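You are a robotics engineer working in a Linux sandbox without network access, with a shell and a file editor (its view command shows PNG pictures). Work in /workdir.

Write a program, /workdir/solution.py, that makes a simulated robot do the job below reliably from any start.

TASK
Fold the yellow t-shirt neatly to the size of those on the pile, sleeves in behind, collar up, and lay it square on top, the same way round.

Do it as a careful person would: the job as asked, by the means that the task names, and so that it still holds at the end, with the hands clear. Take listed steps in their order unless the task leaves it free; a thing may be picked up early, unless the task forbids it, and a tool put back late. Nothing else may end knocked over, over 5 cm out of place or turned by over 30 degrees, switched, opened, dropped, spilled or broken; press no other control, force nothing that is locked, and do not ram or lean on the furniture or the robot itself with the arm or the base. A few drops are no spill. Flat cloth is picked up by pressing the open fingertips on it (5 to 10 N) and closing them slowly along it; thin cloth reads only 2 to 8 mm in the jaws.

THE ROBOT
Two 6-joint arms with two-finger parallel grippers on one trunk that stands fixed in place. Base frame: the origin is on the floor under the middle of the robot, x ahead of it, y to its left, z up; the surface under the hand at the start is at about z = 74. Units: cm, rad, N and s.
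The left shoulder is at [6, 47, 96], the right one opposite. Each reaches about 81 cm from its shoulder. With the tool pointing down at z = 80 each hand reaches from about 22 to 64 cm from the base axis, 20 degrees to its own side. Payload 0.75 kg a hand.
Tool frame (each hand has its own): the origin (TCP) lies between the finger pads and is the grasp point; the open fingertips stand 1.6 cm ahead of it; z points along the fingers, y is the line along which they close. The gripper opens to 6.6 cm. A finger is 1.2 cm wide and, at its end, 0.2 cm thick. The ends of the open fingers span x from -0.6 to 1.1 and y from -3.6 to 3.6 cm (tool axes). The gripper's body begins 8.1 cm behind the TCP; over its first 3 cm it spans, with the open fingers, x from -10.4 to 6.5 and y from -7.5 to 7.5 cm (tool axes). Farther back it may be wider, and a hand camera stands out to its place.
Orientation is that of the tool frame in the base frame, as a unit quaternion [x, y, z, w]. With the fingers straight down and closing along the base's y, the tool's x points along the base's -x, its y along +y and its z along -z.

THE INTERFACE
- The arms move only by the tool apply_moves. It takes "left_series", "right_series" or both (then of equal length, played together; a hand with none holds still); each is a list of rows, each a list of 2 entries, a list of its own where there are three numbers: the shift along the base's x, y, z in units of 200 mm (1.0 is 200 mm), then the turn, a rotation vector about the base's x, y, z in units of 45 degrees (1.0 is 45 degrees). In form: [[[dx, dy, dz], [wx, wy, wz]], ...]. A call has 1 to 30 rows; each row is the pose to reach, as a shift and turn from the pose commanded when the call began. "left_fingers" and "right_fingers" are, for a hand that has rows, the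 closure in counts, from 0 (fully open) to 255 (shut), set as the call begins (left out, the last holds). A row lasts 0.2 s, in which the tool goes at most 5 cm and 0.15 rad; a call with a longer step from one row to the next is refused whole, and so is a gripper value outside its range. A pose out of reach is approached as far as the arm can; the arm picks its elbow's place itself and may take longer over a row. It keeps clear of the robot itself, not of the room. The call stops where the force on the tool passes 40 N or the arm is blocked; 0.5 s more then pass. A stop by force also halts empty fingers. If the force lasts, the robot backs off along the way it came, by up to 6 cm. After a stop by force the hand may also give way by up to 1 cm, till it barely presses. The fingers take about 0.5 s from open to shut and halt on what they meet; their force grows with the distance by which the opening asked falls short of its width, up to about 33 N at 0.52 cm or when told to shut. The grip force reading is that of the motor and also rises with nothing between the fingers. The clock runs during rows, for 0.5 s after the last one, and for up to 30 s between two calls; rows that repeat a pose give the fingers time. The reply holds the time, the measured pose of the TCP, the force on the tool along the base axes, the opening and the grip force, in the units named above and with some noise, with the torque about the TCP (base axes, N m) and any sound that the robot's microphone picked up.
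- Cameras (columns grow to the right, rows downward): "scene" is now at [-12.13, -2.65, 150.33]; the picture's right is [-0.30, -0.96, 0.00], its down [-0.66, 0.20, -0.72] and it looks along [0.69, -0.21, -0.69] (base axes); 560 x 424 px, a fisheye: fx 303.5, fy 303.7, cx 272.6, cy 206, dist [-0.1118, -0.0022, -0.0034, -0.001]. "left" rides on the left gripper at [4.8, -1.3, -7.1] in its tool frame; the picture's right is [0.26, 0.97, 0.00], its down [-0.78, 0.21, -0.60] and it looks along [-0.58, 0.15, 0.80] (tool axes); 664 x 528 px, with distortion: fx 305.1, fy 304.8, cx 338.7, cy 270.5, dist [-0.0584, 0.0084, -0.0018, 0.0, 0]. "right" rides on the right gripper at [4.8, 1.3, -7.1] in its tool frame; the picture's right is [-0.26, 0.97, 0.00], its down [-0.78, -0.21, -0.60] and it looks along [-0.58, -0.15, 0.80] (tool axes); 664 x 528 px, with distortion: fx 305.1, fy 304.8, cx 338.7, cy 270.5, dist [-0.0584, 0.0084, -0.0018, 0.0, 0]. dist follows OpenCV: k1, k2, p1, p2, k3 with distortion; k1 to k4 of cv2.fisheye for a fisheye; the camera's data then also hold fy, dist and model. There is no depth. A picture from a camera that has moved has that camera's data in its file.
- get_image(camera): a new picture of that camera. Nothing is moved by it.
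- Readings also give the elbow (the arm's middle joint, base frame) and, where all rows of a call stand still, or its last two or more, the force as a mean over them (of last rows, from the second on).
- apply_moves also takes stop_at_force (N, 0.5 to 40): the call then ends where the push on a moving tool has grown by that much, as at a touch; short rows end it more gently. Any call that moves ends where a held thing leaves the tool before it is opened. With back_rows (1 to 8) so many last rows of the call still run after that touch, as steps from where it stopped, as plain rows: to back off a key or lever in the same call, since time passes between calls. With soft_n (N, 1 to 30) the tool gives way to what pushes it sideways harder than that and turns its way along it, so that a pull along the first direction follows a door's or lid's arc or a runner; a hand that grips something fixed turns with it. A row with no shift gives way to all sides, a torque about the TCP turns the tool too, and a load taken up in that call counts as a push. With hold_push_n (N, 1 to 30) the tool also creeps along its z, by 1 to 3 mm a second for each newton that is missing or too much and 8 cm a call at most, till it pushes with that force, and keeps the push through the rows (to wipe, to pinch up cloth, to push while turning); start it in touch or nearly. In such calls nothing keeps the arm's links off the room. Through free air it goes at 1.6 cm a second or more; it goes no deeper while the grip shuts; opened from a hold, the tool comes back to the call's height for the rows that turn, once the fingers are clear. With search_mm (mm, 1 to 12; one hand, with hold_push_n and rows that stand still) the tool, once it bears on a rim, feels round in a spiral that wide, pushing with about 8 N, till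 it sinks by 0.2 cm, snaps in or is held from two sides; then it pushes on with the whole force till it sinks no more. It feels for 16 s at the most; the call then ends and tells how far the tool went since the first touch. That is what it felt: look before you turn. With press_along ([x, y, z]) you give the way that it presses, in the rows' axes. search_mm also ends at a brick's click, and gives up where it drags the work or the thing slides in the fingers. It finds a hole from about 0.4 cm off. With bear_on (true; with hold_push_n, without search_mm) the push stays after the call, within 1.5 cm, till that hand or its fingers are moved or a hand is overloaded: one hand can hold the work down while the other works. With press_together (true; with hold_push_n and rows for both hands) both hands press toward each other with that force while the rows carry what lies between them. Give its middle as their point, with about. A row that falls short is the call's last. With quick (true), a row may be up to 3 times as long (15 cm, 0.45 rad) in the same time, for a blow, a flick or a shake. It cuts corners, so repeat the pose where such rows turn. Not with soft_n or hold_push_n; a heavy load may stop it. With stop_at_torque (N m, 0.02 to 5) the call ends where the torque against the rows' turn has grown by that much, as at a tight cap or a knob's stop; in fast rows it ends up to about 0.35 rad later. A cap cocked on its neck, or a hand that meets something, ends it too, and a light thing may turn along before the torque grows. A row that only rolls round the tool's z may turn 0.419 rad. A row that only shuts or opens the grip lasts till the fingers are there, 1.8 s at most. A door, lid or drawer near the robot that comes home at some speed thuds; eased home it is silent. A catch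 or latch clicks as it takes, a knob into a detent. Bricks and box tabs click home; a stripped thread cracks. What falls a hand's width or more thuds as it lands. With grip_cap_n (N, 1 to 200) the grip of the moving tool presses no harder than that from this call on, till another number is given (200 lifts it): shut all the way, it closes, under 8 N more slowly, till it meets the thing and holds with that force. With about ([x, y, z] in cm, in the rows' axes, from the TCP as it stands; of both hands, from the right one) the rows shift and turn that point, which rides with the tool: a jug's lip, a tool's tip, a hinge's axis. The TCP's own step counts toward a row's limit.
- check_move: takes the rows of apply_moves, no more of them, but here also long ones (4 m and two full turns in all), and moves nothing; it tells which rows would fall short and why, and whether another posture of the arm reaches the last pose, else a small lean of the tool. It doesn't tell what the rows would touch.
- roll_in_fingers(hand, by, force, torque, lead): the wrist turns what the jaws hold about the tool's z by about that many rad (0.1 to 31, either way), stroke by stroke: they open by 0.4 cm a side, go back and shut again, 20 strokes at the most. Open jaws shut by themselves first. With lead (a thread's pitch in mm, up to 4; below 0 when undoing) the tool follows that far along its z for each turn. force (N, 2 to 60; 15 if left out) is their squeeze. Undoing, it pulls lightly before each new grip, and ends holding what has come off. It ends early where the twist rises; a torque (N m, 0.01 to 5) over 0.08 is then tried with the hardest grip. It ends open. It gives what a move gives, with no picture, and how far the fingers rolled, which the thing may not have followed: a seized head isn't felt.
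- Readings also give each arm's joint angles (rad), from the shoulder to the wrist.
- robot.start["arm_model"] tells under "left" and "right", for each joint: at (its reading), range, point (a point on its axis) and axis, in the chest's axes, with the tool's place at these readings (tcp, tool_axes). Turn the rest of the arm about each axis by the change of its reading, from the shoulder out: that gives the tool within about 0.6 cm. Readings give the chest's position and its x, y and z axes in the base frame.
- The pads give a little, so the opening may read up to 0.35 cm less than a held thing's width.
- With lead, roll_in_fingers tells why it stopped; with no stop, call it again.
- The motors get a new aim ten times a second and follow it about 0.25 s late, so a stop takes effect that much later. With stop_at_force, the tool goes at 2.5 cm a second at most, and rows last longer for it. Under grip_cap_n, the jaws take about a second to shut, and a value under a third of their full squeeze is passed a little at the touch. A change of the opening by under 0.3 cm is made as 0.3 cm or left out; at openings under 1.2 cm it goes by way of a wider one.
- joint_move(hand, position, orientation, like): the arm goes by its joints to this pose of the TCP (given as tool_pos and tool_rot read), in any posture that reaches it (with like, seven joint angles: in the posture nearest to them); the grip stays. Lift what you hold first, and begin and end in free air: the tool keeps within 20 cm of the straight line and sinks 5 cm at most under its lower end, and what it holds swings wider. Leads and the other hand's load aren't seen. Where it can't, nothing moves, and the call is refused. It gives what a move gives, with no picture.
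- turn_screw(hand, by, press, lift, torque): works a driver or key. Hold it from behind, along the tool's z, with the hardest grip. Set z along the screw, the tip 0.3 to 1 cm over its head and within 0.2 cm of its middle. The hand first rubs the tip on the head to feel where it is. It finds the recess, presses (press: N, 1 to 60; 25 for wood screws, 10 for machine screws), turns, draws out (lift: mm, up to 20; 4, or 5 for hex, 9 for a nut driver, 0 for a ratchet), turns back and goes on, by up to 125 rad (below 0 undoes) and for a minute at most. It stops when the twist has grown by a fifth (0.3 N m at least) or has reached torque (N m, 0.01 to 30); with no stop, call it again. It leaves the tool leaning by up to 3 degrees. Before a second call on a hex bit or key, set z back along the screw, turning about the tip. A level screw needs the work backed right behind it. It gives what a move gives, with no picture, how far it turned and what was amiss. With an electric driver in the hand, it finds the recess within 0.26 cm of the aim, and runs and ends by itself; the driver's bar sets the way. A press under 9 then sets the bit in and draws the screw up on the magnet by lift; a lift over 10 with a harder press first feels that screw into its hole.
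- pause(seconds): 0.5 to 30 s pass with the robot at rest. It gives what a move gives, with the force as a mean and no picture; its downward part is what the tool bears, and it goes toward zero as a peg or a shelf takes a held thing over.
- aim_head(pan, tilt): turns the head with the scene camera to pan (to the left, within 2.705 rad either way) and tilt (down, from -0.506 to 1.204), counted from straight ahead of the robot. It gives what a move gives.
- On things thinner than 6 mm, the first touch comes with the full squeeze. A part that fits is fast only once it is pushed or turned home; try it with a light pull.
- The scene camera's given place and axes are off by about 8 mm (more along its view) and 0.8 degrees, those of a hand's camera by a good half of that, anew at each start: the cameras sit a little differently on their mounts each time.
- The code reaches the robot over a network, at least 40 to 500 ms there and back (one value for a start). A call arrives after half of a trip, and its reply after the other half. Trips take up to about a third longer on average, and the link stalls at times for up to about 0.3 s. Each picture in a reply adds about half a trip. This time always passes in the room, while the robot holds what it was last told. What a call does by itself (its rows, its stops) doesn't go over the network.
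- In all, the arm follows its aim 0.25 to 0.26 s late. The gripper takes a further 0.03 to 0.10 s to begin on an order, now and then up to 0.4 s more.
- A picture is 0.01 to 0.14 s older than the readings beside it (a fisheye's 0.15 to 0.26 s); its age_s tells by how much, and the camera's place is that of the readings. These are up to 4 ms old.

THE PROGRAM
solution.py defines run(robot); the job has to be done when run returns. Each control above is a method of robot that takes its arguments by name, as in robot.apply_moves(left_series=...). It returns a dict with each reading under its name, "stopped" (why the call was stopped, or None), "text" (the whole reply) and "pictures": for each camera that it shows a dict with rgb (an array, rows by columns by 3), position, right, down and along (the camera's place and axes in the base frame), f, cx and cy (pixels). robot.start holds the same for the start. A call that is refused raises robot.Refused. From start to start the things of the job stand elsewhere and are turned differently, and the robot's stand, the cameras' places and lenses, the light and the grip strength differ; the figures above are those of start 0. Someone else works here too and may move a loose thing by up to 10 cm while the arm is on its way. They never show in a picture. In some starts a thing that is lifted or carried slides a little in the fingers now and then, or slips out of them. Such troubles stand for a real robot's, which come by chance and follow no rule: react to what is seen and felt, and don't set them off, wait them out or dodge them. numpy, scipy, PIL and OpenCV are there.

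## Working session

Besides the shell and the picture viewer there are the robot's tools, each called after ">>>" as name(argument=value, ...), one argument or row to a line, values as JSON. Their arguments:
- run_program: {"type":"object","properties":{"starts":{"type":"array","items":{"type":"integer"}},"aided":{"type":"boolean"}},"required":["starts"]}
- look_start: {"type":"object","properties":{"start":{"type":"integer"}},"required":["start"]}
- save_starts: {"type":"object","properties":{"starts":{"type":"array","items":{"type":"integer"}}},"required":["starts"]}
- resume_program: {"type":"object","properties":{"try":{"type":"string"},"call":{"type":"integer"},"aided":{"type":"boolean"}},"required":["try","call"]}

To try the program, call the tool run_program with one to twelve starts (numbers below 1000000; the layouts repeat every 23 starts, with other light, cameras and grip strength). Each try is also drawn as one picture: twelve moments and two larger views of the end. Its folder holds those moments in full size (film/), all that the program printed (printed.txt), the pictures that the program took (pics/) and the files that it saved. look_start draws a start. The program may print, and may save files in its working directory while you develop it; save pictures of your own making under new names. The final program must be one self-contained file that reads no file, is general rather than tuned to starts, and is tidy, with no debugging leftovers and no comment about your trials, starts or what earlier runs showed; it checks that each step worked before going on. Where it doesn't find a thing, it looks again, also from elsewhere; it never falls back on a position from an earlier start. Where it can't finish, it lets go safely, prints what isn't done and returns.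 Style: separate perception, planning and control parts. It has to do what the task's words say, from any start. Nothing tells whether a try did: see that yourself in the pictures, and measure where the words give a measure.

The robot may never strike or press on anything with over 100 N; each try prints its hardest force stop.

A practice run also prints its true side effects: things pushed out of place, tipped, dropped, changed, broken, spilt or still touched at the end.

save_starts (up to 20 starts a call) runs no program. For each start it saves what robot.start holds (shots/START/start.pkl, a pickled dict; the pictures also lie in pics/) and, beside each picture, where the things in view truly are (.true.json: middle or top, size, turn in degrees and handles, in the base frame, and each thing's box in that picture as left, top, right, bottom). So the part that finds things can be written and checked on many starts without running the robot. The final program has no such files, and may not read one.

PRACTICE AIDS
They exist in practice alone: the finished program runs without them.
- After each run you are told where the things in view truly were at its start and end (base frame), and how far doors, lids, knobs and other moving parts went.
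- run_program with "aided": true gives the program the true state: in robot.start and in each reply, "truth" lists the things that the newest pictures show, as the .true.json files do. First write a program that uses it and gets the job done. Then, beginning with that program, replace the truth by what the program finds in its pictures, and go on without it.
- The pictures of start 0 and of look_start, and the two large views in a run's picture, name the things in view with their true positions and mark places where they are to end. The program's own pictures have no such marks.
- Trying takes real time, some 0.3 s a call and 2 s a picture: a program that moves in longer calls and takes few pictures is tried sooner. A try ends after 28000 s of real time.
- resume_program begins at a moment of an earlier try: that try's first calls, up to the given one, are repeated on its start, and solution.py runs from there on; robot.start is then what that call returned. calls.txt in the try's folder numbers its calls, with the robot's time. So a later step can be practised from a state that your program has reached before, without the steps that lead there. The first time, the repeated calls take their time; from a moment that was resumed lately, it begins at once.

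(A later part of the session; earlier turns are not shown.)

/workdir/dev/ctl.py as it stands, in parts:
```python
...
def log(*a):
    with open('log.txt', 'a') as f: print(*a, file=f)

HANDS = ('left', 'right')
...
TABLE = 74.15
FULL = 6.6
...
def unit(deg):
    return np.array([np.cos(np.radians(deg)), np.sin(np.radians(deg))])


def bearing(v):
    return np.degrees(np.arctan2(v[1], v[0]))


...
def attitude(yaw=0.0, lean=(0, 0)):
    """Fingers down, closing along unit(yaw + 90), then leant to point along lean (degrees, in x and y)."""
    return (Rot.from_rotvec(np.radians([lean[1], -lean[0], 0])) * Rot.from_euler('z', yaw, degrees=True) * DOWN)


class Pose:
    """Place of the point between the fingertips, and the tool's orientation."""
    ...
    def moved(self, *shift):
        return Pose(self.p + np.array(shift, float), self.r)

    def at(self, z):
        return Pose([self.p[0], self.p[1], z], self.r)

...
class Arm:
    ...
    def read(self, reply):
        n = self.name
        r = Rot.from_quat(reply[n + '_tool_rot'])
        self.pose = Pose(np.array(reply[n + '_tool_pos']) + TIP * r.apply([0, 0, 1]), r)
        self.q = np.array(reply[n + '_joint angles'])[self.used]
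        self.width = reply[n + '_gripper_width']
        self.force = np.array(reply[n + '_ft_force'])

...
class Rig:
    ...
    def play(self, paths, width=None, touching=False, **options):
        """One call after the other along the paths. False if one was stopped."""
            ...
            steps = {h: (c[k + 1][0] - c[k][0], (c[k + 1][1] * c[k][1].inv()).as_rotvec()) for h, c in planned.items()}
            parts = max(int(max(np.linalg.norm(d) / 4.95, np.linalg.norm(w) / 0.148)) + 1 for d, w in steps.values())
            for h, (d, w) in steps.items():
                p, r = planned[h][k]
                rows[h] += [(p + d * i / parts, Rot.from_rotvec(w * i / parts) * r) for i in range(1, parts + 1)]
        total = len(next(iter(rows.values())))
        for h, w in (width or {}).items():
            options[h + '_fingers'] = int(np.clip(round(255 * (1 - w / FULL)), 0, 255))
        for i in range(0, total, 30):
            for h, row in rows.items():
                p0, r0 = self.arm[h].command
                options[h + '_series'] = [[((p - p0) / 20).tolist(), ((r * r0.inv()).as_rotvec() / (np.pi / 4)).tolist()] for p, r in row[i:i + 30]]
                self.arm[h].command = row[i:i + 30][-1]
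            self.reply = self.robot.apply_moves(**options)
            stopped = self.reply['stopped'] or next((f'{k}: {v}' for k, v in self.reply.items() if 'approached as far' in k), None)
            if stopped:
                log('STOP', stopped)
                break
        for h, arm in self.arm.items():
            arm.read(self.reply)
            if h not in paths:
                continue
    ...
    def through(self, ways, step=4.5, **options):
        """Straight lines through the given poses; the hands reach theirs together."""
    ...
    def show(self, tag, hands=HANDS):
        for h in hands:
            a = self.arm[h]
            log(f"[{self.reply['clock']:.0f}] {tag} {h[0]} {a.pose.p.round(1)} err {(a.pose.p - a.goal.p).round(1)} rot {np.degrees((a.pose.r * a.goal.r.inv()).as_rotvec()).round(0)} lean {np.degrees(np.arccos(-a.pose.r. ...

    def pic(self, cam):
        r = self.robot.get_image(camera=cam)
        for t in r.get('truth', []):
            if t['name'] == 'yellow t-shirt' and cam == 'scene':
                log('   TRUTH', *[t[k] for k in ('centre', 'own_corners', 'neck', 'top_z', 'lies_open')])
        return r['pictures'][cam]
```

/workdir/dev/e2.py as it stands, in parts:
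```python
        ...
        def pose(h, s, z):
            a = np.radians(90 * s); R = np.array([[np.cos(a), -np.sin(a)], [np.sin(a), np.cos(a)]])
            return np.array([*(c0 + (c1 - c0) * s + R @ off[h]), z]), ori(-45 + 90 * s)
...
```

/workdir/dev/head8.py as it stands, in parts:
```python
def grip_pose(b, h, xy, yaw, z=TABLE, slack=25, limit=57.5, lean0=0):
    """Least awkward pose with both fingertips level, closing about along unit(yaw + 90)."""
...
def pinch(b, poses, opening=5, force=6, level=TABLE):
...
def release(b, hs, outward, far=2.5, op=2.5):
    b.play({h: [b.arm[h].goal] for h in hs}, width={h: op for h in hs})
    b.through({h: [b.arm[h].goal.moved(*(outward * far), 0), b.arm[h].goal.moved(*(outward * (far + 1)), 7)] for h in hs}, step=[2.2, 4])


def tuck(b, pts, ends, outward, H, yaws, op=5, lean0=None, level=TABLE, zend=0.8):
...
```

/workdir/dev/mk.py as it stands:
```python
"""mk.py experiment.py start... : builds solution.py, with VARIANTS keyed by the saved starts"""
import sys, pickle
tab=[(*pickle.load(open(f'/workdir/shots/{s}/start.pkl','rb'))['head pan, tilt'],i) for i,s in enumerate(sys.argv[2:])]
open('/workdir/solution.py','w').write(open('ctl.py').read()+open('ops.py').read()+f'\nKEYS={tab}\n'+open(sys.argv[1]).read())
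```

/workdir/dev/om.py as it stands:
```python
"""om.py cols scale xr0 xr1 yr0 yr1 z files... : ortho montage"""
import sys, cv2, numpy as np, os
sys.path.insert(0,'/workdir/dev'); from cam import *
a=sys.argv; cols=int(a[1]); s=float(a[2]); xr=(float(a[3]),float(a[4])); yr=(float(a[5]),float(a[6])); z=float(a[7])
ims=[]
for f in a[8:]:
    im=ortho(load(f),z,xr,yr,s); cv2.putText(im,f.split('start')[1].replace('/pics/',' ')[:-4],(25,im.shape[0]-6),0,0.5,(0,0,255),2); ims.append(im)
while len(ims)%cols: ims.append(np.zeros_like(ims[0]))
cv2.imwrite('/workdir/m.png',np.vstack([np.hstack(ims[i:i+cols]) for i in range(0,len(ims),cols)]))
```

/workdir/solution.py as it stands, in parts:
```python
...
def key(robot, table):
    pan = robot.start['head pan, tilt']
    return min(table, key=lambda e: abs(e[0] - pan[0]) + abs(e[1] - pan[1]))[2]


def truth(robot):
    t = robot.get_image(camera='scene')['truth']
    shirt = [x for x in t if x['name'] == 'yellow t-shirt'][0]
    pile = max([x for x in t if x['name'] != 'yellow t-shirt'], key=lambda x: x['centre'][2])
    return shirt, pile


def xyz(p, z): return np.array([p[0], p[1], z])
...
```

```bash
cd /workdir/dev; python - <<'E'
s=open('ctl.py').read()
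old="""                options[h + '_series'] = [[((p - p0) / 20).tolist(), ((r * r0.inv()).as_rotvec() / (np.pi / 4)).tolist()] for p, r in row[i:i + 30]]
                self.arm[h].command = row[i:i + 30][-1]
"""
new="""                options[h + '_series'] = [[((p - p0) / 20).tolist(), ((r * r0.inv()).as_rotvec() / (np.pi / 4)).tolist()] for p, r in row[i:i + size]]
                self.arm[h].command = row[i:i + size][-1]
"""
assert old in s
s=s.replace(old,new).replace("        for i in range(0, total, 30):\n","""        swing = max(sum((b[1] * a[1].inv()).magnitude() for a, b in zip(row, row[1:])) for row in rows.values())
        size = 30 if swing < 2.9 else 20
        for i in range(0, total, size):
""")
open('ctl.py','w').write(s)
E
cat > e9.py <<'E'
exec(open('/workdir/dev/head8.py').read())
def pair(m, beta, S, z, lean=(0, 0)):
    e = unit(beta)
    return {'left': Pose(xyz(np.array(m) + e * S / 2, z), attitude(beta - 180, -e * lean[0])), 'right': Pose(xyz(np.array(m) - e * S / 2, z), attitude(beta, e * lean[1]))}

def look(b, yaws):
    b.through({h: [b.arm[h].goal.at(max(84, b.arm[h].goal.p[2])), Pose([34, s * 38 + 4, 96], attitude(yaws[h]))] for h, s in (('left', 1), ('right', -1))}, width={h: 5 for h in HANDS})
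    r = b.robot.get_image(camera='scene')['truth']
    shirt = [x for x in r if x['name'] == 'yellow t-shirt'][0]
    log('   TRUTH', *[shirt[k] for k in ('centre', 'own_corners', 'neck', 'top_z', 'lies_open')])
    return np.array(shirt['own_corners'])[:, :2], np.array(shirt['neck'][:2])

def job(robot):
    b = Rig(robot); v = key(robot, KEYS); log('variant', v)
    robot.aim_head(pan=0.0, tilt=0.9)
    shirt, pile = truth(robot)
    c = np.array(shirt['own_corners'])[:, :2]; o = (c[0] + c[1]) / 2; ev = (c[1] - c[0]) / np.linalg.norm(c[1] - c[0]); eu = np.array([ev[1], -ev[0]])
    P = lambda u, w: o + u * eu + w * ev
    S = {'left': 1, 'right': -1}
    def go(*ls, **kw): return b.through({h: [l[h] for l in ls] for h in S}, **kw)
    fv = v % 4
    u0, v0, yw, op = ((3, 13, 90, 5), (3, 13, 90, 5), (1.5, 13.2, 0, 5), (2, 13, 90, 3.6))[fv]
    if yw:
        u0 = max(u0, 24.2 - min(P(0, 13)[0], P(0, -13)[0]))
        g = {h: Pose(xyz(P(u0, s * v0), TABLE), attitude(bearing(eu) - s * yw)) for h, s in S.items()}
    else:
        g = {h: Pose(xyz(P(u0, s * v0), TABLE), attitude(bearing(eu), -eu * 15)) for h, s in S.items()}
    pinch(b, g, op)
    half = v0 + 0.2 if yw else v0 - 2
    yc = max(5, pile['centre'][1] + 10.5 + 24.5); a = -6; e = unit(a); land = np.array([20.5, yc + 1.5]); L = 37 - u0
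    def line(m, z, lean, a=a):
        return {h: Pose(xyz(m + s * half * unit(a + 90), z), attitude(a - s * yw, lean * unit(a))) for h, s in S.items()}
    l0 = 0 if yw else -10
    first = line(P(u0 + 1, 0), 78, l0, bearing(eu))
    if not yw: first = {h: g[h].moved(1, -s * 1, 4) for h, s in S.items()}
    go(first, line(P(u0 + 6, 0), 94, 10, bearing(eu)), line(land + e * 4, TABLE + L + 3, 15), line(land, TABLE + L + 3, 15), step=[2.5, 3.5, 3.5, 2]); b.show('hang')
    run = L + 4.5
    go(line(land + e * 3, TABLE + L - 1, 10), line(land + e * (L / 2 + 2), TABLE + L / 2, 0), line(land + e * (L - 1), TABLE + 3.5, 0), line(land + e * run, TABLE + 1.8, 0), step=[2, 2.5, 2.5, 2]); b.show('laid')
    if fv == 1:
        b.play({h: [b.arm[h].goal] * 2 for h in S}, width={h: 3 for h in S})
        b.through({h: [b.arm[h].goal.moved(*(e * 7), 0), b.arm[h].goal.moved(*(e * 7), 7)] for h in S}, step=[1.5, 4]); b.show('swept')
    else:
        release(b, HANDS, e, far=2.5, op=3)
    c, neck = look(b, {'left': 0, 'right': 100} if True else None)

    vc, vh = ((8.5, 8.5), (8.5, 7.5), (8, 7))[v // 4]
    e = neck - (c[0] + c[1]) / 2; e /= np.linalg.norm(e); beta = bearing(e) % 360; f = unit(beta + 90)
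    span = 24.5
    gl, gr = neck - 4 * e + vc * f, neck - (4 + span) * e + vh * f
    pinch(b, {'left': grip_pose(b, 'left', gl, beta - 180, lean0=8), 'right': grip_pose(b, 'right', gr, beta)}, 5)
    m = (gl + gr) / 2; sp = span + 0.2
    go({h: b.arm[h].goal.moved(0, 0.5, 3) for h in S}, pair(m - 8 * f, beta, sp, 92, (10, 0)), pair((43, m[1] + 9), beta - 15, sp, TABLE + 33, (10, 0)), pair((43, 4), 135, sp, TABLE + 33, (5, 0)), pair((43, -2), 90, sp, TABLE + 33), pair((43.5, -10), 45, sp, TABLE + 33, (0, 5)), pair((43.5, -13.6), 22, sp, TABLE + 32, (0, 10)), step=[2.2, 3, 3, 3, 3, 3, 2]); b.show('hang')
    b.pic('scene')
    go(pair((43.5, -11), 20, sp, TABLE + 28.5, (0, 10)), pair((43.5, 2), 14, sp, TABLE + 15.5, (0, 10)), pair((43.7, 15), 8, sp, TABLE + 3, (0, 10)), pair((43.8, 19.5), 6, sp, TABLE + 1.2, (0, 10)), step=[2, 2.2, 2.2, 1.6]); b.show('laid')
    A = {h: b.arm[h].pose.p[:2] for h in S}
    release(b, HANDS, unit(96))
    c, neck = look(b, {'left': -100, 'right': 0})

    beta = bearing(neck - (c[1] + 15.1 * unit(bearing(neck - c[1]) + 90 - 22))); e = unit(beta); f = unit(beta + 90)
    log('beta', beta, 'fold A from neck', (A['left'] - neck) @ f, (A['right'] - neck) @ f)
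    pts = {'left': neck - 4 * e - vc * f, 'right': neck - (4 + span) * e - vh * f}
    tuck(b, pts, {h: p + f * 0.3 for h, p in pts.items()}, -f, {'left': 13.5, 'right': 10}, {'left': beta - 180, 'right': beta}, lean0={'right': 8})
    c, neck = look(b, {'left': -90, 'right': 20})

    w = (vc + vh) / 2 - 1.5
    pts = {'left': neck - 19 * e + w * f, 'right': neck - 19 * e - w * f}
    g = {'left': grip_pose(b, 'left', pts['left'], beta - 90, lean0=20), 'right': grip_pose(b, 'right', pts['right'], beta - 90 if v % 2 else beta + 90, lean0=-20 if v % 2 else 20)} if False else \
        {'left': grip_pose(b, 'left', pts['left'], beta - 90, lean0=25), 'right': grip_pose(b, 'right', pts['right'], beta + 90, lean0=25)}
    pinch(b, g, 5, level=TABLE + 0.3)
    def two(m, beta, z):
        n = unit(beta + 90)
        return {h: Pose(xyz(np.array(m) + s * n * (w + 0.2), z), attitude(beta - s * 90, -s * n * 25)) for h, s in S.items()}
    m = neck - 19 * e
    go(two(m, beta, TABLE + 3), two(m, beta, TABLE + 21), two((49, 0), 0, TABLE + 21), step=[2, 2.5, 2.5]); b.show('hang'); b.pic('scene')
    go(two((48, 0), 0, TABLE + 17), two((40, 0), 0, TABLE + 9.5), two((31, 0), 0, TABLE + 1.5), step=1.8); b.show('laid')
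    release(b, HANDS, unit(180))
    look(b, {'left': -40, 'right': 40})
    b.through({'left': [Pose([39, 5, 98], attitude(0, (-15, 0)))]}, width={'left': FULL}); b.pic('left')
E
python - <<'E'
s=open('/workdir/dev/e9.py').read()
s=s.replace("exec(open('/workdir/dev/head8.py').read())\n",open('/workdir/dev/head8.py').read())
open('/workdir/dev/e9.py','w').write(s)
E
python mk.py e9.py 0 5 11 8 13 7 1 12 21 2 20 9 && python -m py_compile ../solution.py
```

```text
(no output)
```

>>> run_program(
  starts=[0,5,11,8,13,7,1,12,21,2,20,9],
  aided=true,
)

```text
start 0: the program ran to its end; ended at 121 s after 50 calls; force stops 1, the hardest at 46 N; side effects: hw tee is still touched; picture: runs/018_start0/film.png
truly, at the start (base frame, cm): yellow t-shirt middle [50.6, -11.0, 74.2], its own corners (two of the hem, then the upper outer ends) [[30.1, -26.1, 74.2], [30.1, 4.1, 74.3], [60.7, 12.0, 74.3], [60.7, -34.0, 74.3]], the middle of its top edge [68.6, -11.0, 74.2], 100% lying open; folded yellow t-shirt middle [45.3, -44.9, 77.0], turned -90.0 degrees; folded yellow t-shirt middle [45.9, -45.5, 75.0], turned -93.0 degrees
truly, at the end (base frame, cm): yellow t-shirt middle [44.0, 11.0, 75.0], its own corners (two of the hem, then the upper outer ends) [[23.4, 15.4, 75.8], [34.1, 13.2, 75.5], [57.5, 12.0, 74.2], [49.0, 8.7, 74.1]], the middle of its top edge [59.7, 12.6, 74.2], 47% lying open

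start 5: the program ran to its end; ended at 44 s after 21 calls; force stops 0; side effects: none; picture: runs/018_start5/film.png
truly, at the start (base frame, cm): yellow t-shirt middle [45.6, 9.0, 74.2], its own corners (two of the hem, then the upper outer ends) [[25.1, -6.1, 74.2], [25.1, 24.1, 74.3], [55.7, 32.0, 74.3], [55.7, -14.0, 74.3]], the middle of its top edge [63.6, 9.0, 74.2], 100% lying open; folded yellow t-shirt middle [39.4, -26.5, 77.0], turned -60.0 degrees; folded yellow t-shirt middle [40.1, -26.8, 75.0], turned -63.0 degrees
truly, at the end (base frame, cm): yellow t-shirt middle [41.9, 6.0, 74.5], its own corners (two of the hem, then the upper outer ends) [[58.1, -10.4, 74.4], [62.1, 17.4, 75.4], [32.0, 27.3, 74.5], [32.1, -12.7, 74.4]], the middle of its top edge [24.7, 5.3, 74.2], 89% lying open; folded yellow t-shirt middle [39.4, -26.5, 77.0], turned -60.0 degrees; folded yellow t-shirt middle [40.1, -26.8, 75.0], turned -63.0 degrees

start 11: the program ran to its end; ended at 27 s after 12 calls; force stops 0; side effects: none; picture: runs/018_start11/film.png
truly, at the start (base frame, cm): yellow t-shirt middle [40.0, 14.1, 74.2], its own corners (two of the hem, then the upper outer ends) [[18.9, -0.1, 74.2], [20.1, 29.9, 74.3], [51.0, 36.7, 74.3], [49.2, -9.3, 74.3]], the middle of its top edge [58.0, 13.4, 74.2], 100% lying open; folded yellow t-shirt middle [31.2, -26.0, 77.0], turned -78.0 degrees; folded yellow t-shirt middle [31.9, -26.2, 75.0], turned -81.0 degrees
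truly, at the end (base frame, cm): yellow t-shirt middle [44.5, 7.2, 74.6], its own corners (two of the hem, then the upper outer ends) [[63.4, -6.4, 76.2], [64.4, 17.7, 76.2], [36.9, 24.9, 74.1], [33.8, -8.1, 74.1]], the middle of its top edge [27.0, 8.5, 74.2], 89% lying open; folded yellow t-shirt middle [31.2, -26.0, 77.0], turned -78.0 degrees; folded yellow t-shirt middle [31.9, -26.2, 75.0], turned -81.0 degrees

start 8: the program ran to its end; ended at 29 s after 12 calls; force stops 0; side effects: none; picture: runs/018_start8/film.png
truly, at the start (base frame, cm): yellow t-shirt middle [50.5, 13.2, 74.2], its own corners (two of the hem, then the upper outer ends) [[30.0, -1.9, 74.2], [29.9, 28.2, 74.2], [60.5, 36.3, 74.3], [60.7, -9.8, 74.3]], the middle of its top edge [68.5, 13.3, 74.2], 100% lying open; folded yellow t-shirt middle [49.7, -25.7, 77.0], turned -83.0 degrees; folded yellow t-shirt middle [50.4, -26.0, 75.0], turned -86.0 degrees
truly, at the end (base frame, cm): yellow t-shirt middle [42.6, 8.8, 74.4], its own corners (two of the hem, then the upper outer ends) [[59.8, -8.2, 75.7], [62.9, 18.8, 76.2], [33.6, 24.7, 76.4], [29.0, -4.8, 75.9]], the middle of its top edge [25.0, 11.0, 74.2], 96% lying open; folded yellow t-shirt middle [49.7, -25.7, 77.0], turned -83.0 degrees; folded yellow t-shirt middle [50.4, -26.0, 75.0], turned -86.0 degrees

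start 13: the program ran to its end; ended at 27 s after 12 calls; force stops 0; side effects: none; picture: runs/018_start13/film.png
truly, at the start (base frame, cm): yellow t-shirt middle [40.6, 9.0, 74.2], its own corners (two of the hem, then the upper outer ends) [[20.1, -6.1, 74.2], [20.1, 24.1, 74.3], [50.7, 32.0, 74.3], [50.7, -14.0, 74.3]], the middle of its top edge [58.6, 9.0, 74.2], 100% lying open; folded yellow t-shirt middle [39.4, -27.5, 77.0], turned -100.0 degrees; folded yellow t-shirt middle [39.7, -28.3, 75.0], turned -103.0 degrees
truly, at the end (base frame, cm): yellow t-shirt middle [42.9, 6.6, 74.4], its own corners (two of the hem, then the upper outer ends) [[53.5, -9.6, 75.3], [56.2, 19.4, 75.1], [35.8, 30.0, 74.6], [30.3, -14.2, 74.6]], the middle of its top edge [25.8, 8.7, 74.2], 92% lying open; folded yellow t-shirt middle [39.4, -27.5, 77.0], turned -100.0 degrees; folded yellow t-shirt middle [39.7, -28.3, 75.0], turned -103.0 degrees

start 7: the program ran to its end; ended at 110 s after 46 calls; force stops 1, the hardest at 40 N; side effects: none; picture: runs/018_start7/film.png
truly, at the start (base frame, cm): yellow t-shirt middle [40.6, -1.0, 74.2], its own corners (two of the hem, then the upper outer ends) [[20.1, -16.1, 74.2], [20.1, 14.1, 74.3], [50.7, 22.0, 74.3], [50.7, -24.0, 74.3]], the middle of its top edge [58.6, -1.0, 74.2], 100% lying open; folded yellow t-shirt middle [28.9, -31.0, 77.0], turned -90.0 degrees; folded yellow t-shirt middle [29.5, -31.7, 75.0], turned -93.0 degrees
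truly, at the end (base frame, cm): yellow t-shirt middle [38.6, -1.1, 75.4], its own corners (two of the hem, then the upper outer ends) [[41.5, 6.1, 74.2], [43.7, -7.1, 74.6], [45.4, -2.2, 74.5], [42.7, -0.6, 75.5]], the middle of its top edge [49.1, -0.4, 74.3], 32% lying open; folded yellow t-shirt middle [28.9, -31.0, 77.0], turned -90.0 degrees; folded yellow t-shirt middle [29.5, -31.7, 75.0], turned -93.0 degrees

start 1: the program ran to its end; ended at 110 s after 46 calls; force stops 0; side effects: none; picture: runs/018_start1/film.png
truly, at the start (base frame, cm): yellow t-shirt middle [40.6, -6.0, 74.2], its own corners (two of the hem, then the upper outer ends) [[20.1, -21.1, 74.2], [20.1, 9.1, 74.3], [50.7, 17.0, 74.3], [50.7, -29.0, 74.3]], the middle of its top edge [58.6, -6.0, 74.2], 100% lying open; folded yellow t-shirt middle [33.6, -38.9, 77.0], turned -92.0 degrees; folded yellow t-shirt middle [34.1, -39.6, 75.0], turned -95.0 degrees
truly, at the end (base frame, cm): yellow t-shirt middle [37.7, -0.5, 75.2], its own corners (two of the hem, then the upper outer ends) [[43.3, 6.7, 74.6], [41.2, -13.2, 74.2], [44.5, -3.6, 74.1], [44.1, 0.5, 74.3]], the middle of its top edge [48.7, 1.2, 74.2], 38% lying open; folded yellow t-shirt middle [33.6, -38.9, 77.0], turned -92.0 degrees; folded yellow t-shirt middle [34.1, -39.6, 75.0], turned -95.0 degrees

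start 12: the program ran to its end; ended at 101 s after 47 calls; force stops 1, the hardest at 40 N; side effects: hw tee is still touched; picture: runs/018_start12/film.png
truly, at the start (base frame, cm): yellow t-shirt middle [45.6, -11.0, 74.2], its own corners (two of the hem, then the upper outer ends) [[25.1, -26.1, 74.2], [25.1, 4.1, 74.3], [55.7, 12.0, 74.3], [55.7, -34.0, 74.3]], the middle of its top edge [63.6, -11.0, 74.2], 100% lying open; folded yellow t-shirt middle [35.1, -45.9, 77.0], turned -90.0 degrees; folded yellow t-shirt middle [35.7, -46.5, 75.0], turned -93.0 degrees
truly, at the end (base frame, cm): yellow t-shirt middle [43.8, 14.1, 74.9], its own corners (two of the hem, then the upper outer ends) [[30.1, 13.9, 74.5], [25.4, 12.7, 74.2], [54.5, 17.5, 74.5], [51.9, 10.1, 74.1]], the middle of its top edge [59.4, 15.6, 74.2], 44% lying open

start 21: the program ran to its end; ended at 27 s after 12 calls; force stops 0; side effects: none; picture: runs/018_start21/film.png
truly, at the start (base frame, cm): yellow t-shirt middle [45.6, 4.0, 74.2], its own corners (two of the hem, then the upper outer ends) [[25.1, -11.1, 74.2], [25.1, 19.1, 74.3], [55.7, 27.0, 74.3], [55.7, -19.0, 74.3]], the middle of its top edge [63.6, 4.0, 74.2], 100% lying open; folded yellow t-shirt middle [35.4, -27.4, 77.0], turned -100.0 degrees; folded yellow t-shirt middle [35.7, -28.2, 75.0], turned -103.0 degrees
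truly, at the end (base frame, cm): yellow t-shirt middle [43.1, 5.4, 74.4], its own corners (two of the hem, then the upper outer ends) [[55.7, -9.9, 74.8], [59.8, 19.0, 75.2], [32.2, 22.6, 75.3], [31.3, -15.5, 74.3]], the middle of its top edge [25.9, 7.1, 74.2], 91% lying open; folded yellow t-shirt middle [35.4, -27.4, 77.0], turned -100.0 degrees; folded yellow t-shirt middle [35.7, -28.2, 75.0], turned -103.0 degrees

start 2: the program ran to its end; ended at 29 s after 12 calls; force stops 0; side effects: none; picture: runs/018_start2/film.png
truly, at the start (base frame, cm): yellow t-shirt middle [50.6, 9.0, 74.2], its own corners (two of the hem, then the upper outer ends) [[30.1, -6.1, 74.2], [30.1, 24.1, 74.3], [60.7, 32.0, 74.3], [60.7, -14.0, 74.3]], the middle of its top edge [68.6, 9.0, 74.2], 100% lying open; folded yellow t-shirt middle [44.1, -27.0, 77.0], turned -72.0 degrees; folded yellow t-shirt middle [44.8, -27.1, 75.0], turned -74.0 degrees
truly, at the end (base frame, cm): yellow t-shirt middle [43.1, 6.0, 74.4], its own corners (two of the hem, then the upper outer ends) [[58.6, -9.0, 75.6], [59.3, 20.1, 75.9], [33.4, 28.2, 74.5], [30.8, -9.3, 75.6]], the middle of its top edge [25.5, 6.2, 74.2], 93% lying open; folded yellow t-shirt middle [44.1, -27.0, 77.0], turned -72.0 degrees; folded yellow t-shirt middle [44.8, -27.1, 75.0], turned -74.0 degrees

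start 20: the program ran to its end; ended at 27 s after 12 calls; force stops 0; side effects: none; picture: runs/018_start20/film.png
truly, at the start (base frame, cm): yellow t-shirt middle [45.6, -11.0, 74.2], its own corners (two of the hem, then the upper outer ends) [[25.1, -26.1, 74.2], [25.1, 4.1, 74.3], [55.7, 12.0, 74.3], [55.7, -34.0, 74.3]], the middle of its top edge [63.6, -11.0, 74.2], 100% lying open; folded yellow t-shirt middle [46.9, -47.7, 77.0], turned -92.0 degrees; folded yellow t-shirt middle [47.4, -48.4, 75.0], turned -94.0 degrees
truly, at the end (base frame, cm): yellow t-shirt middle [45.0, 2.1, 74.6], its own corners (two of the hem, then the upper outer ends) [[61.4, -10.3, 77.5], [60.9, 13.4, 75.9], [35.0, 18.8, 76.8], [32.5, -10.6, 75.4]], the middle of its top edge [28.0, 2.8, 74.2], 83% lying open; folded yellow t-shirt middle [46.9, -47.7, 77.0], turned -92.0 degrees; folded yellow t-shirt middle [47.4, -48.4, 75.0], turned -94.0 degrees

start 9: the program ran to its end; ended at 105 s after 47 calls; force stops 0; side effects: hw tee is still touched; picture: runs/018_start9/film.png
truly, at the start (base frame, cm): yellow t-shirt middle [45.6, 4.0, 74.2], its own corners (two of the hem, then the upper outer ends) [[25.1, -11.1, 74.2], [25.1, 19.1, 74.3], [55.7, 27.0, 74.3], [55.7, -19.0, 74.3]], the middle of its top edge [63.6, 4.0, 74.2], 100% lying open; folded yellow t-shirt middle [39.4, -30.7, 77.0], turned -120.0 degrees; folded yellow t-shirt middle [39.0, -31.4, 75.0], turned -122.0 degrees
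truly, at the end (base frame, cm): yellow t-shirt middle [44.4, 14.0, 75.0], its own corners (two of the hem, then the upper outer ends) [[32.0, 22.1, 74.6], [27.3, 7.0, 74.2], [55.6, 14.8, 74.2], [51.8, 12.9, 75.4]], the middle of its top edge [59.6, 17.7, 74.2], 45% lying open; folded yellow t-shirt middle [39.4, -30.7, 77.0], turned -120.0 degrees; folded yellow t-shirt middle [39.0, -31.4, 75.0], turned -122.0 degrees
```

```bash
cd /workdir/runs; for s in 5 11 8 21; do echo == $s; tail -n 7 018_start$s/log.txt | cut -c1-220; done; for s in 0 12 9 7 1; do echo == $s; grep -v "press\|above" 018_start$s/log.txt | cut -c1-200 | tail -n +7; done | head -150
```

```text
== 5
    base = {h: grip_pose(b, h, p, yaws[h], lean0=(lean0 or {}).get(h, 0)) for h, p in pts.items()}
               ~~~~~~~~~^^^^^^^^^^^^^^^^^^^^^^^^^^^^^^^^^^^^^^^^^^^^^^^^^
  File "solution.py", line 261, in grip_pose
    return best[1]
           ~~~~^^^
TypeError: 'NoneType' object is not subscriptable

== 11
STOP stopped in row 13 (left hand): the arm was blocked (arm near the other arm); the commanded pose is now the measured one
    ~~~~~^^^^^^^^^^^^^^^^^^^^^^^^^^^^^^^^^^^^^^^^^^^^^^^^^^^^^^^^^^^^^^^^^^^^^^^^^^^^^^^^^^^^^^^^^^^^^^^^^^^^^^^^^
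  File "solution.py", line 266, in pinch
    assert b.through({h: [p.at(84), p.at(level + 4), p.at(level + 0.7)] for h, p in poses.items()}, step=[4.5, 4.5, 2.2], width={h: opening for h in hs}); b.show('above', hs)
           ~~~~~~~~~^^^^^^^^^^^^^^^^^^^^^^^^^^^^^^^^^^^^^^^^^^^^^^^^^^^^^^^^^^^^^^^^^^^^^^^^^^^^^^^^^^^^^^^^^^^^^^^^^^^^^^^^^^^^^^^^^^^^^^^^^^^^^^^^^^^^^
AssertionError

== 8
STOP left hand out of reach, approached as far as the arm can: row 12 (row 12: the arm would meet the other arm; short by 3.5 cm and 0.017 rad)
    ~~~~~^^^^^^^^^^^^^^^^^^^^^^^^^^^^^^^^^^^^^^^^^^^^^^^^^^^^^^^^^^^^^^^^^^^^^^^^^^^^^^^^^^^^^^^^^^^^^^^^^^^^^^^^^
  File "solution.py", line 266, in pinch
    assert b.through({h: [p.at(84), p.at(level + 4), p.at(level + 0.7)] for h, p in poses.items()}, step=[4.5, 4.5, 2.2], width={h: opening for h in hs}); b.show('above', hs)
           ~~~~~~~~~^^^^^^^^^^^^^^^^^^^^^^^^^^^^^^^^^^^^^^^^^^^^^^^^^^^^^^^^^^^^^^^^^^^^^^^^^^^^^^^^^^^^^^^^^^^^^^^^^^^^^^^^^^^^^^^^^^^^^^^^^^^^^^^^^^^^^
AssertionError

== 21
STOP stopped in row 12 (left hand): the arm was blocked (arm near the other arm); the commanded pose is now the measured one
    ~~~~~^^^^^^^^^^^^^^^^^^^^^^^^^^^^^^^^^^^^^^^^^^^^^^^^^^^^^^^^^^^^^^^^^^^^^^^^^^^^^^^^^^^^^^^^^^^^^^^^^^^^^^^^^
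  File "solution.py", line 266, in pinch
    assert b.through({h: [p.at(84), p.at(level + 4), p.at(level + 0.7)] for h, p in poses.items()}, step=[4.5, 4.5, 2.2], width={h: opening for h in hs}); b.show('above', hs)
           ~~~~~~~~~^^^^^^^^^^^^^^^^^^^^^^^^^^^^^^^^^^^^^^^^^^^^^^^^^^^^^^^^^^^^^^^^^^^^^^^^^^^^^^^^^^^^^^^^^^^^^^^^^^^^^^^^^^^^^^^^^^^^^^^^^^^^^^^^^^^^^
AssertionError

== 0
[21] laid r [ 56.6 -10.9  75.1] err [-0.9 -0.3 -0.9] rot [1. 2. 0.] lean 11 Fz 0.2 w 0.34
   TRUTH [42.5, 3.7, 74.4] [[57.4, -11.4, 75.4], [59.6, 17.3, 75.7], [34.7, 22.7, 74.1], [30.0, -10.9, 75.8]] [24.8, 4.5, 74.1] 76.6 0.91
[38] closed l [28.5 -4.3 74.1] err [0. 0. 0.] rot [-1. -1. -0.] lean 9 Fz 10.0 w 0.43
[38] closed r [52.8 -5.4 74.5] err [0. 0. 0.] rot [ 0. -0. -0.] lean 22 Fz 12.4 w 0.34
[51] hang l [ 54.9  -9.5 105.7] err [-0.  -0.5 -0.4] rot [3. 2. 0.] lean 59 Fz -0.7 w 0.42
[51] hang r [ 32.1 -18.1 106.6] err [0.1 0.1 0.4] rot [-2.  1. -0.] lean 9 Fz 2.1 w 0.3
   TRUTH [42.3, -14.4, 96.1] [[24.4, -18.1, 103.2], [31.0, -15.8, 82.1], [52.3, -9.2, 77.7], [48.8, -10.3, 94.3]] [56.8, -8.1, 101.2] 108.0 0.17
[60] laid l [55.4 21.4 75.5] err [-0.7  0.6  0.2] rot [-1.  1.  0.] lean 2 Fz -1.6 w 0.4
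[60] laid r [31.3 17.5 74.6] err [-0.2 -0.7 -0.8] rot [-1. -0. -0.] lean 33 Fz 5.2 w 0.3
   TRUTH [44.0, 9.4, 74.7] [[23.7, 17.4, 75.6], [29.9, 0.4, 74.6], [55.1, -8.3, 74.1], [50.2, 10.5, 74.1]] [60.2, 14.9, 74.2] 77.1 0.72
beta -1.0464348392777778 fold A from neck 6.4471303322163465 2.091310196445493
[77] closed l [56.2  6.2 73.8] err [0. 0. 0.] rot [-0. -1. -0.] lean 27 Fz 9.0 w 0.43
[77] closed r [31.5  7.1 74.3] err [0. 0. 0.] rot [ 1. -0.  0.] lean 16 Fz 8.4 w 0.45
[80] up l [56.1 20.3 87.3] err [-0.2 -0.  -0.9] rot [0. 2. 1.] lean 24 Fz -1.8 w 0.43
[80] up r [31.6 16.7 83.2] err [-0.2 -0.5 -1.4] rot [-2.  1.  0.] lean 31 Fz -1.7 w 0.43
   TRUTH [45.2, 17.1, 79.8] [[24.7, 15.8, 75.9], [32.6, 14.7, 75.9], [57.6, 15.3, 76.8], [50.1, 9.3, 74.1]] [60.9, 19.0, 80.1] 89.5 0.27
[84] down l [55.8  7.2 75.5] err [-0.2  0.4  0.5] rot [ 0. -1. -1.] lean 27 Fz 2.7 w 0.43
[84] down r [31.4  7.1 75.7] err [-0.2 -0.1  0.7] rot [ 1. -0.  0.] lean 16 Fz -1.9 w 0.43
STOP left hand out of reach, approached as far as the arm can: row 1 (row 1: the arm would meet the other arm; short by 0.4 cm and 0.017 rad)
STOP left hand out of reach, approached as far as the arm can: row 1 (row 1: the arm would meet the other arm; short by 1.5 cm and 0.017 rad)
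STOP right hand out of reach, approached as far as the arm can: row 3 (row 3: the arm would meet the other arm; short by 1.2 cm and 0.0 rad)
   TRUTH [44.5, 11.3, 75.1] [[23.6, 16.3, 75.9], [34.0, 13.6, 75.4], [57.7, 12.0, 74.1], [49.8, 8.9, 74.1]] [60.8, 12.9, 74.2] 77.6 0.48
STOP stopped in row 2 (left hand): the force on the tool passed its limit at 46 N (the readings are from after the stop); the commanded pose is now the measured one
[97] closed l [40.4 20.4 74.7] err [0. 0. 0.] rot [0. 0. 0.] lean 23 Fz 30.3 w 2.14
[97] closed r [41.8  6.3 74. ] err [0. 0. 0.] rot [0. 0. 0.] lean 24 Fz -0.4 w 1.25
clock: 97.2
left_tool_pos: [40.49, 20.99, 76.19]
left_tool_rot: [0.711, 0.674, -0.15, 0.135]
left_ft_force: [-17.3, 15.0, 30.3]
left_moment: [0.43, 0.84, -0.03]
left_gripper_width: 2.14
left_gripper_force: 9.6
left_joint angles: [0.476, 0.564, 0.0, 1.915, 0.686, 0.611, -1.707]
left_elbow: [24.68, 37.31, 118.19]
right_tool_pos: [41.77, 5.6, 75.42]
right_tool_rot: [-0.686, 0.697, 0.146, 0.151]
right_ft_force: [2.3, 2.8, -0.4]
right_moment: [-0.03, 0.03, 0.04]
right_gripper_width: 1.25
right_gripper_force: 0.0
right_joint angles: [0.895, 1.072, 0.0, 0.892, 0.332, 0.862, -0.836]
right_elbow: [24.19, -24.2, 105.09]
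left joints allow a turn about the tool's z of: [1.222, -4.712]
right joints allow a turn about the tool's z of: [3.84, -2.094]
chest position: [-0.05, 0.02, 95.99]
chest axes: [[1.0, 0.0, 0.0007], [0.0, 1.0, -0.0001], [-0.0007, 0.0001, 1.0]]
head pan, tilt: [0.0, 0.901]
stops so f
[100] closed again l [40.1 20.4 75.1] err [-0.3 -0.   0.3] rot [ 0. -1. -1.] lean 23 Fz 2.2 w 0.0
[100] closed again r [41.8  6.3 74. ] err [-0.  0.  0.] rot [0. 0. 0.] lean 24 Fz -0.1 w 0.35
MISS ['left']
STOP stopped in row 5 (left hand): the held thing left the tool; the commanded pose is now the measured one
[107] closed l [41.7 20.3 74.7] err [0. 0. 0.] rot [0. 0. 0.] lean 23 Fz 0.0 w 0.0
clock: 106.9
left_tool_pos: [41.77, 20.97, 76.19]
left_tool_rot: [0.697, 0.689, -0.15, 0.134]
left_ft_force: [0.3, 0.4, 0.0]
left_mean force: [-11.01, 6.34, 14.62]
left_moment: [0.04, 0.01, -0.01]
left_gripper_width: 0.0
left_gripper_force: 23.2
left_joint angles: [0.464, 0.585, 0.0, 1.869, 0.663, 0.632, -1.651]
left_elbow: [25.3, 37.4, 117.7]
right_tool_pos: [41.74, 5.6, 75.42]
right_tool_rot: [-0.686, 0.697, 0.146, 0.151]
right_ft_force: [0.8, 2.3, 1.2]
right_mean force: [1.79, 2.85, 0.39]
right_moment: [-0.07, 0.08, 0.04]
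right_gripper_width: 0.35
right_gripper_force: 7.6
right_joint angles: [0.895, 1.072, 0.0, 0.894, 0.335, 0.862, -0.838]
right_elbow: [24.2, -24.22, 105.21]
left joints allow a turn about the tool's z of: [1.396, -4.712]
chest position: [-0.0, 0.0, 96.01]
chest axes: [[1.0, 0.0, 0.0], [0.0, 1.0, 0.0], [0.0, 0.0, 1.0]]
head pan, tilt: [0.0, 0.901]
stops so far: 1, the 
[109] closed again l [41.7 20.3 74.7] err [-0. -0.  0.] rot [-0.  0. -0.] lean 23 Fz 0.2 w 0.0
MISS ['left']
STOP stopped in row 6 (left hand): the held thing left the tool; the commanded pose is now the measured one
[116] closed l [41.  20.4 74.7] err [0. 0. 0.] rot [0. 0. 0.] lean 23 Fz 0.2 w 0.0
clock: 116.2
left_tool_pos: [41.05, 21.02, 76.16]
left_tool_rot: [0.701, 0.685, -0.149, 0.131]
left_ft_force: [-0.2, 0.4, 0.2]
left_mean force: [-11.22, 6.16, 15.64]
left_moment: [0.02, -0.15, 0.02]
left_gripper_width: 0.0
left_gripper_force: 25.4
left_joint angles: [0.473, 0.574, 0.0, 1.892, 0.661, 0.623, -1.655]
left_elbow: [24.99, 37.29, 118.0]
right_tool_pos: [41.73, 5.6, 75.42]
right_tool_rot: [-0.685, 0.697, 0.146, 0.151]
right_ft_force: [0.5, 1.6, 0.3]
right_mean force: [0.76, 1.08, 0.31]
right_moment: [-0.01, 0.0, 0.02]
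right_gripper_width: 0.35
right_gripper_force: 7.5
right_joint angles: [0.895, 1.07, 0.0, 0.895, 0.335, 0.86, -0.838]
right_elbow: [24.2, -24.22, 105.21]
left joints allow a turn about the tool's z of: [1.396, -4.712]
chest position: [-0.0, 0.0, 96.01]
chest axes: [[1.0, 0.0, 0.0], [0.0, 1.0, 0.0], [0.0, 0.0, 1.0]]
head pan, tilt: [0.0, 0.901]
stops so far: 1, the
[118] closed again l [41.  20.4 74.7] err [-0. -0. -0.] rot [ 0.  0. -0.] lean 23 Fz -0.2 w 0.0
MISS ['left']
Traceback (most recent call last):
  File "solution.py", line 311, in run
    try: job(robot)
         ~~~^^^^^^^
  File "solution.py", line 383, in job
    pinch(b, g, 5, level=TABLE + 0.3)
    ~~~~~^^^^^^^^^^^^^^^^^^^^^^^^^^^^
  File "solution.py", line 278, in pinch
    assert False
           ^^^^^
AssertionError

== 12
[19] laid r [ 57.4 -11.1  74.9] err [-1.  -0.4 -1. ] rot [ 0.  2. -0.] lean 12 Fz 2.6 w 0.33
   TRUTH [42.2, 4.0, 74.4] [[61.3, -11.6, 75.4], [62.3, 16.5, 74.8], [33.0, 26.2, 74.8], [29.9, -11.6, 75.4]] [24.5, 4.8, 74.2] 77.1 0.99
[33] closed l [28.1 -3.9 74.1] err [0. 0. 0.] rot [-1. -0. -0.] lean 8 Fz 9.9 w 0.47
[33] closed r [52.6 -4.3 74.4] err [0. 0. 0.] rot [ 0. -0.  0.] lean 24 Fz 7.5 w 0.35
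[45] hang l [ 54.8  -9.4 105.7] err [-0.2 -0.5 -0.5] rot [ 3.  2. -0.] lean 59 Fz -2.4 w 0.45
[45] hang r [ 32.2 -18.  106.6] err [0.2 0.2 0.5] rot [-2.  1. -0.] lean 9 Fz 2.1 w 0.35
   TRUTH [42.5, -14.3, 96.8] [[29.5, -18.4, 97.7], [30.0, -18.5, 84.0], [52.4, -13.1, 77.9], [50.1, -9.9, 94.3]] [56.8, -6.6, 100.7] 108.0 0.16
[53] laid l [55.5 21.4 75.7] err [-0.6  0.6  0.4] rot [-1.  1.  0.] lean 1 Fz -1.9 w 0.42
[53] laid r [31.4 17.6 74.8] err [-0.1 -0.6 -0.5] rot [-1. -0. -0.] lean 33 Fz 7.3 w 0.33
   TRUTH [43.4, 11.2, 74.7] [[29.6, 12.3, 75.2], [25.3, -1.2, 74.8], [55.8, -7.1, 74.5], [51.6, 11.3, 74.1]] [59.7, 16.7, 74.2] 76.7 0.72
beta 4.576611670417637 fold A from neck 5.046893349348337 3.165895400145827
[67] closed l [56.4  7.8 74.3] err [0. 0. 0.] rot [-0. -0.  0.] lean 26 Fz 7.8 w 0.38
[67] closed r [31.8  7.1 74.3] err [0. 0. 0.] rot [ 0. -0.  0.] lean 14 Fz 5.0 w 0.4
[70] up l [55.  21.4 87.7] err [-0.3 -0.3 -0.5] rot [0. 1. 0.] lean 25 Fz -1.4 w 0.38
[70] up r [31.1 16.9 83.5] err [ 0.  -0.3 -1.1] rot [-2.  1.  0.] lean 30 Fz -0.8 w 0.4
   TRUTH [43.9, 18.4, 79.2] [[29.9, 12.5, 74.7], [26.9, 13.3, 75.9], [55.8, 16.7, 75.4], [51.9, 10.2, 74.1]] [59.4, 23.2, 81.5] 89.4 0.26
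STOP left hand out of reach, approached as far as the arm can: row 11 (row 11: the arm would meet the other arm; short by 1.6 cm and 0.0 rad)
[73] down l [56.   9.7 75.9] err [0. 0. 0.] rot [0. 0. 0.] lean 26 Fz 2.3 w 0.38
[73] down r [31.7  7.  75.5] err [0. 0. 0.] rot [0. 0. 0.] lean 14 Fz -2.3 w 0.4
STOP left hand out of reach, approached as far as the arm can: row 2 (row 2: the arm would meet the other arm; short by 0.8 cm and 0.0 rad)
   TRUTH [43.7, 13.7, 74.9] [[29.7, 12.4, 74.3], [25.0, 12.1, 74.2], [55.0, 17.0, 74.5], [51.9, 10.0, 74.1]] [59.7, 14.7, 74.2] 77.0 0.46
[87] closed l [40.2 19.5 74.6] err [0. 0. 0.] rot [-1. -1.  0.] lean 25 Fz 10.9 w 0.5
[87] closed r [41.8  6.8 73.8] err [0. 0. 0.] rot [ 1. -1. -0.] lean 27 Fz 10.1 w 0.0
MISS ['right']
STOP stopped in row 2 (right hand): the force on the tool passed its limit at 40 N (the readings are from after the stop); the commanded pose is now the measured one
[93] closed r [41.6  6.9 74.5] err [0. 0. 0.] rot [ 1. -1. -0.] lean 27 Fz 1.8 w 0.0
MISS ['right']
[98] closed r [41.4  7.1 74. ] err [0. 0. 0.] rot [ 0.  0. -0.] lean 27 Fz 6.6 w 0.0
MISS ['right']
```

```bash
cd /workdir/dev; python om.py 4 8 15 70 -20 35 74.6 $(for s in 0 5 11 8 13 7 1 12 21 2 20 9; do ls ../runs/018_start$s/pics/*scene.png | sed -n '3p'; done)
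```

```text
(no output)
```

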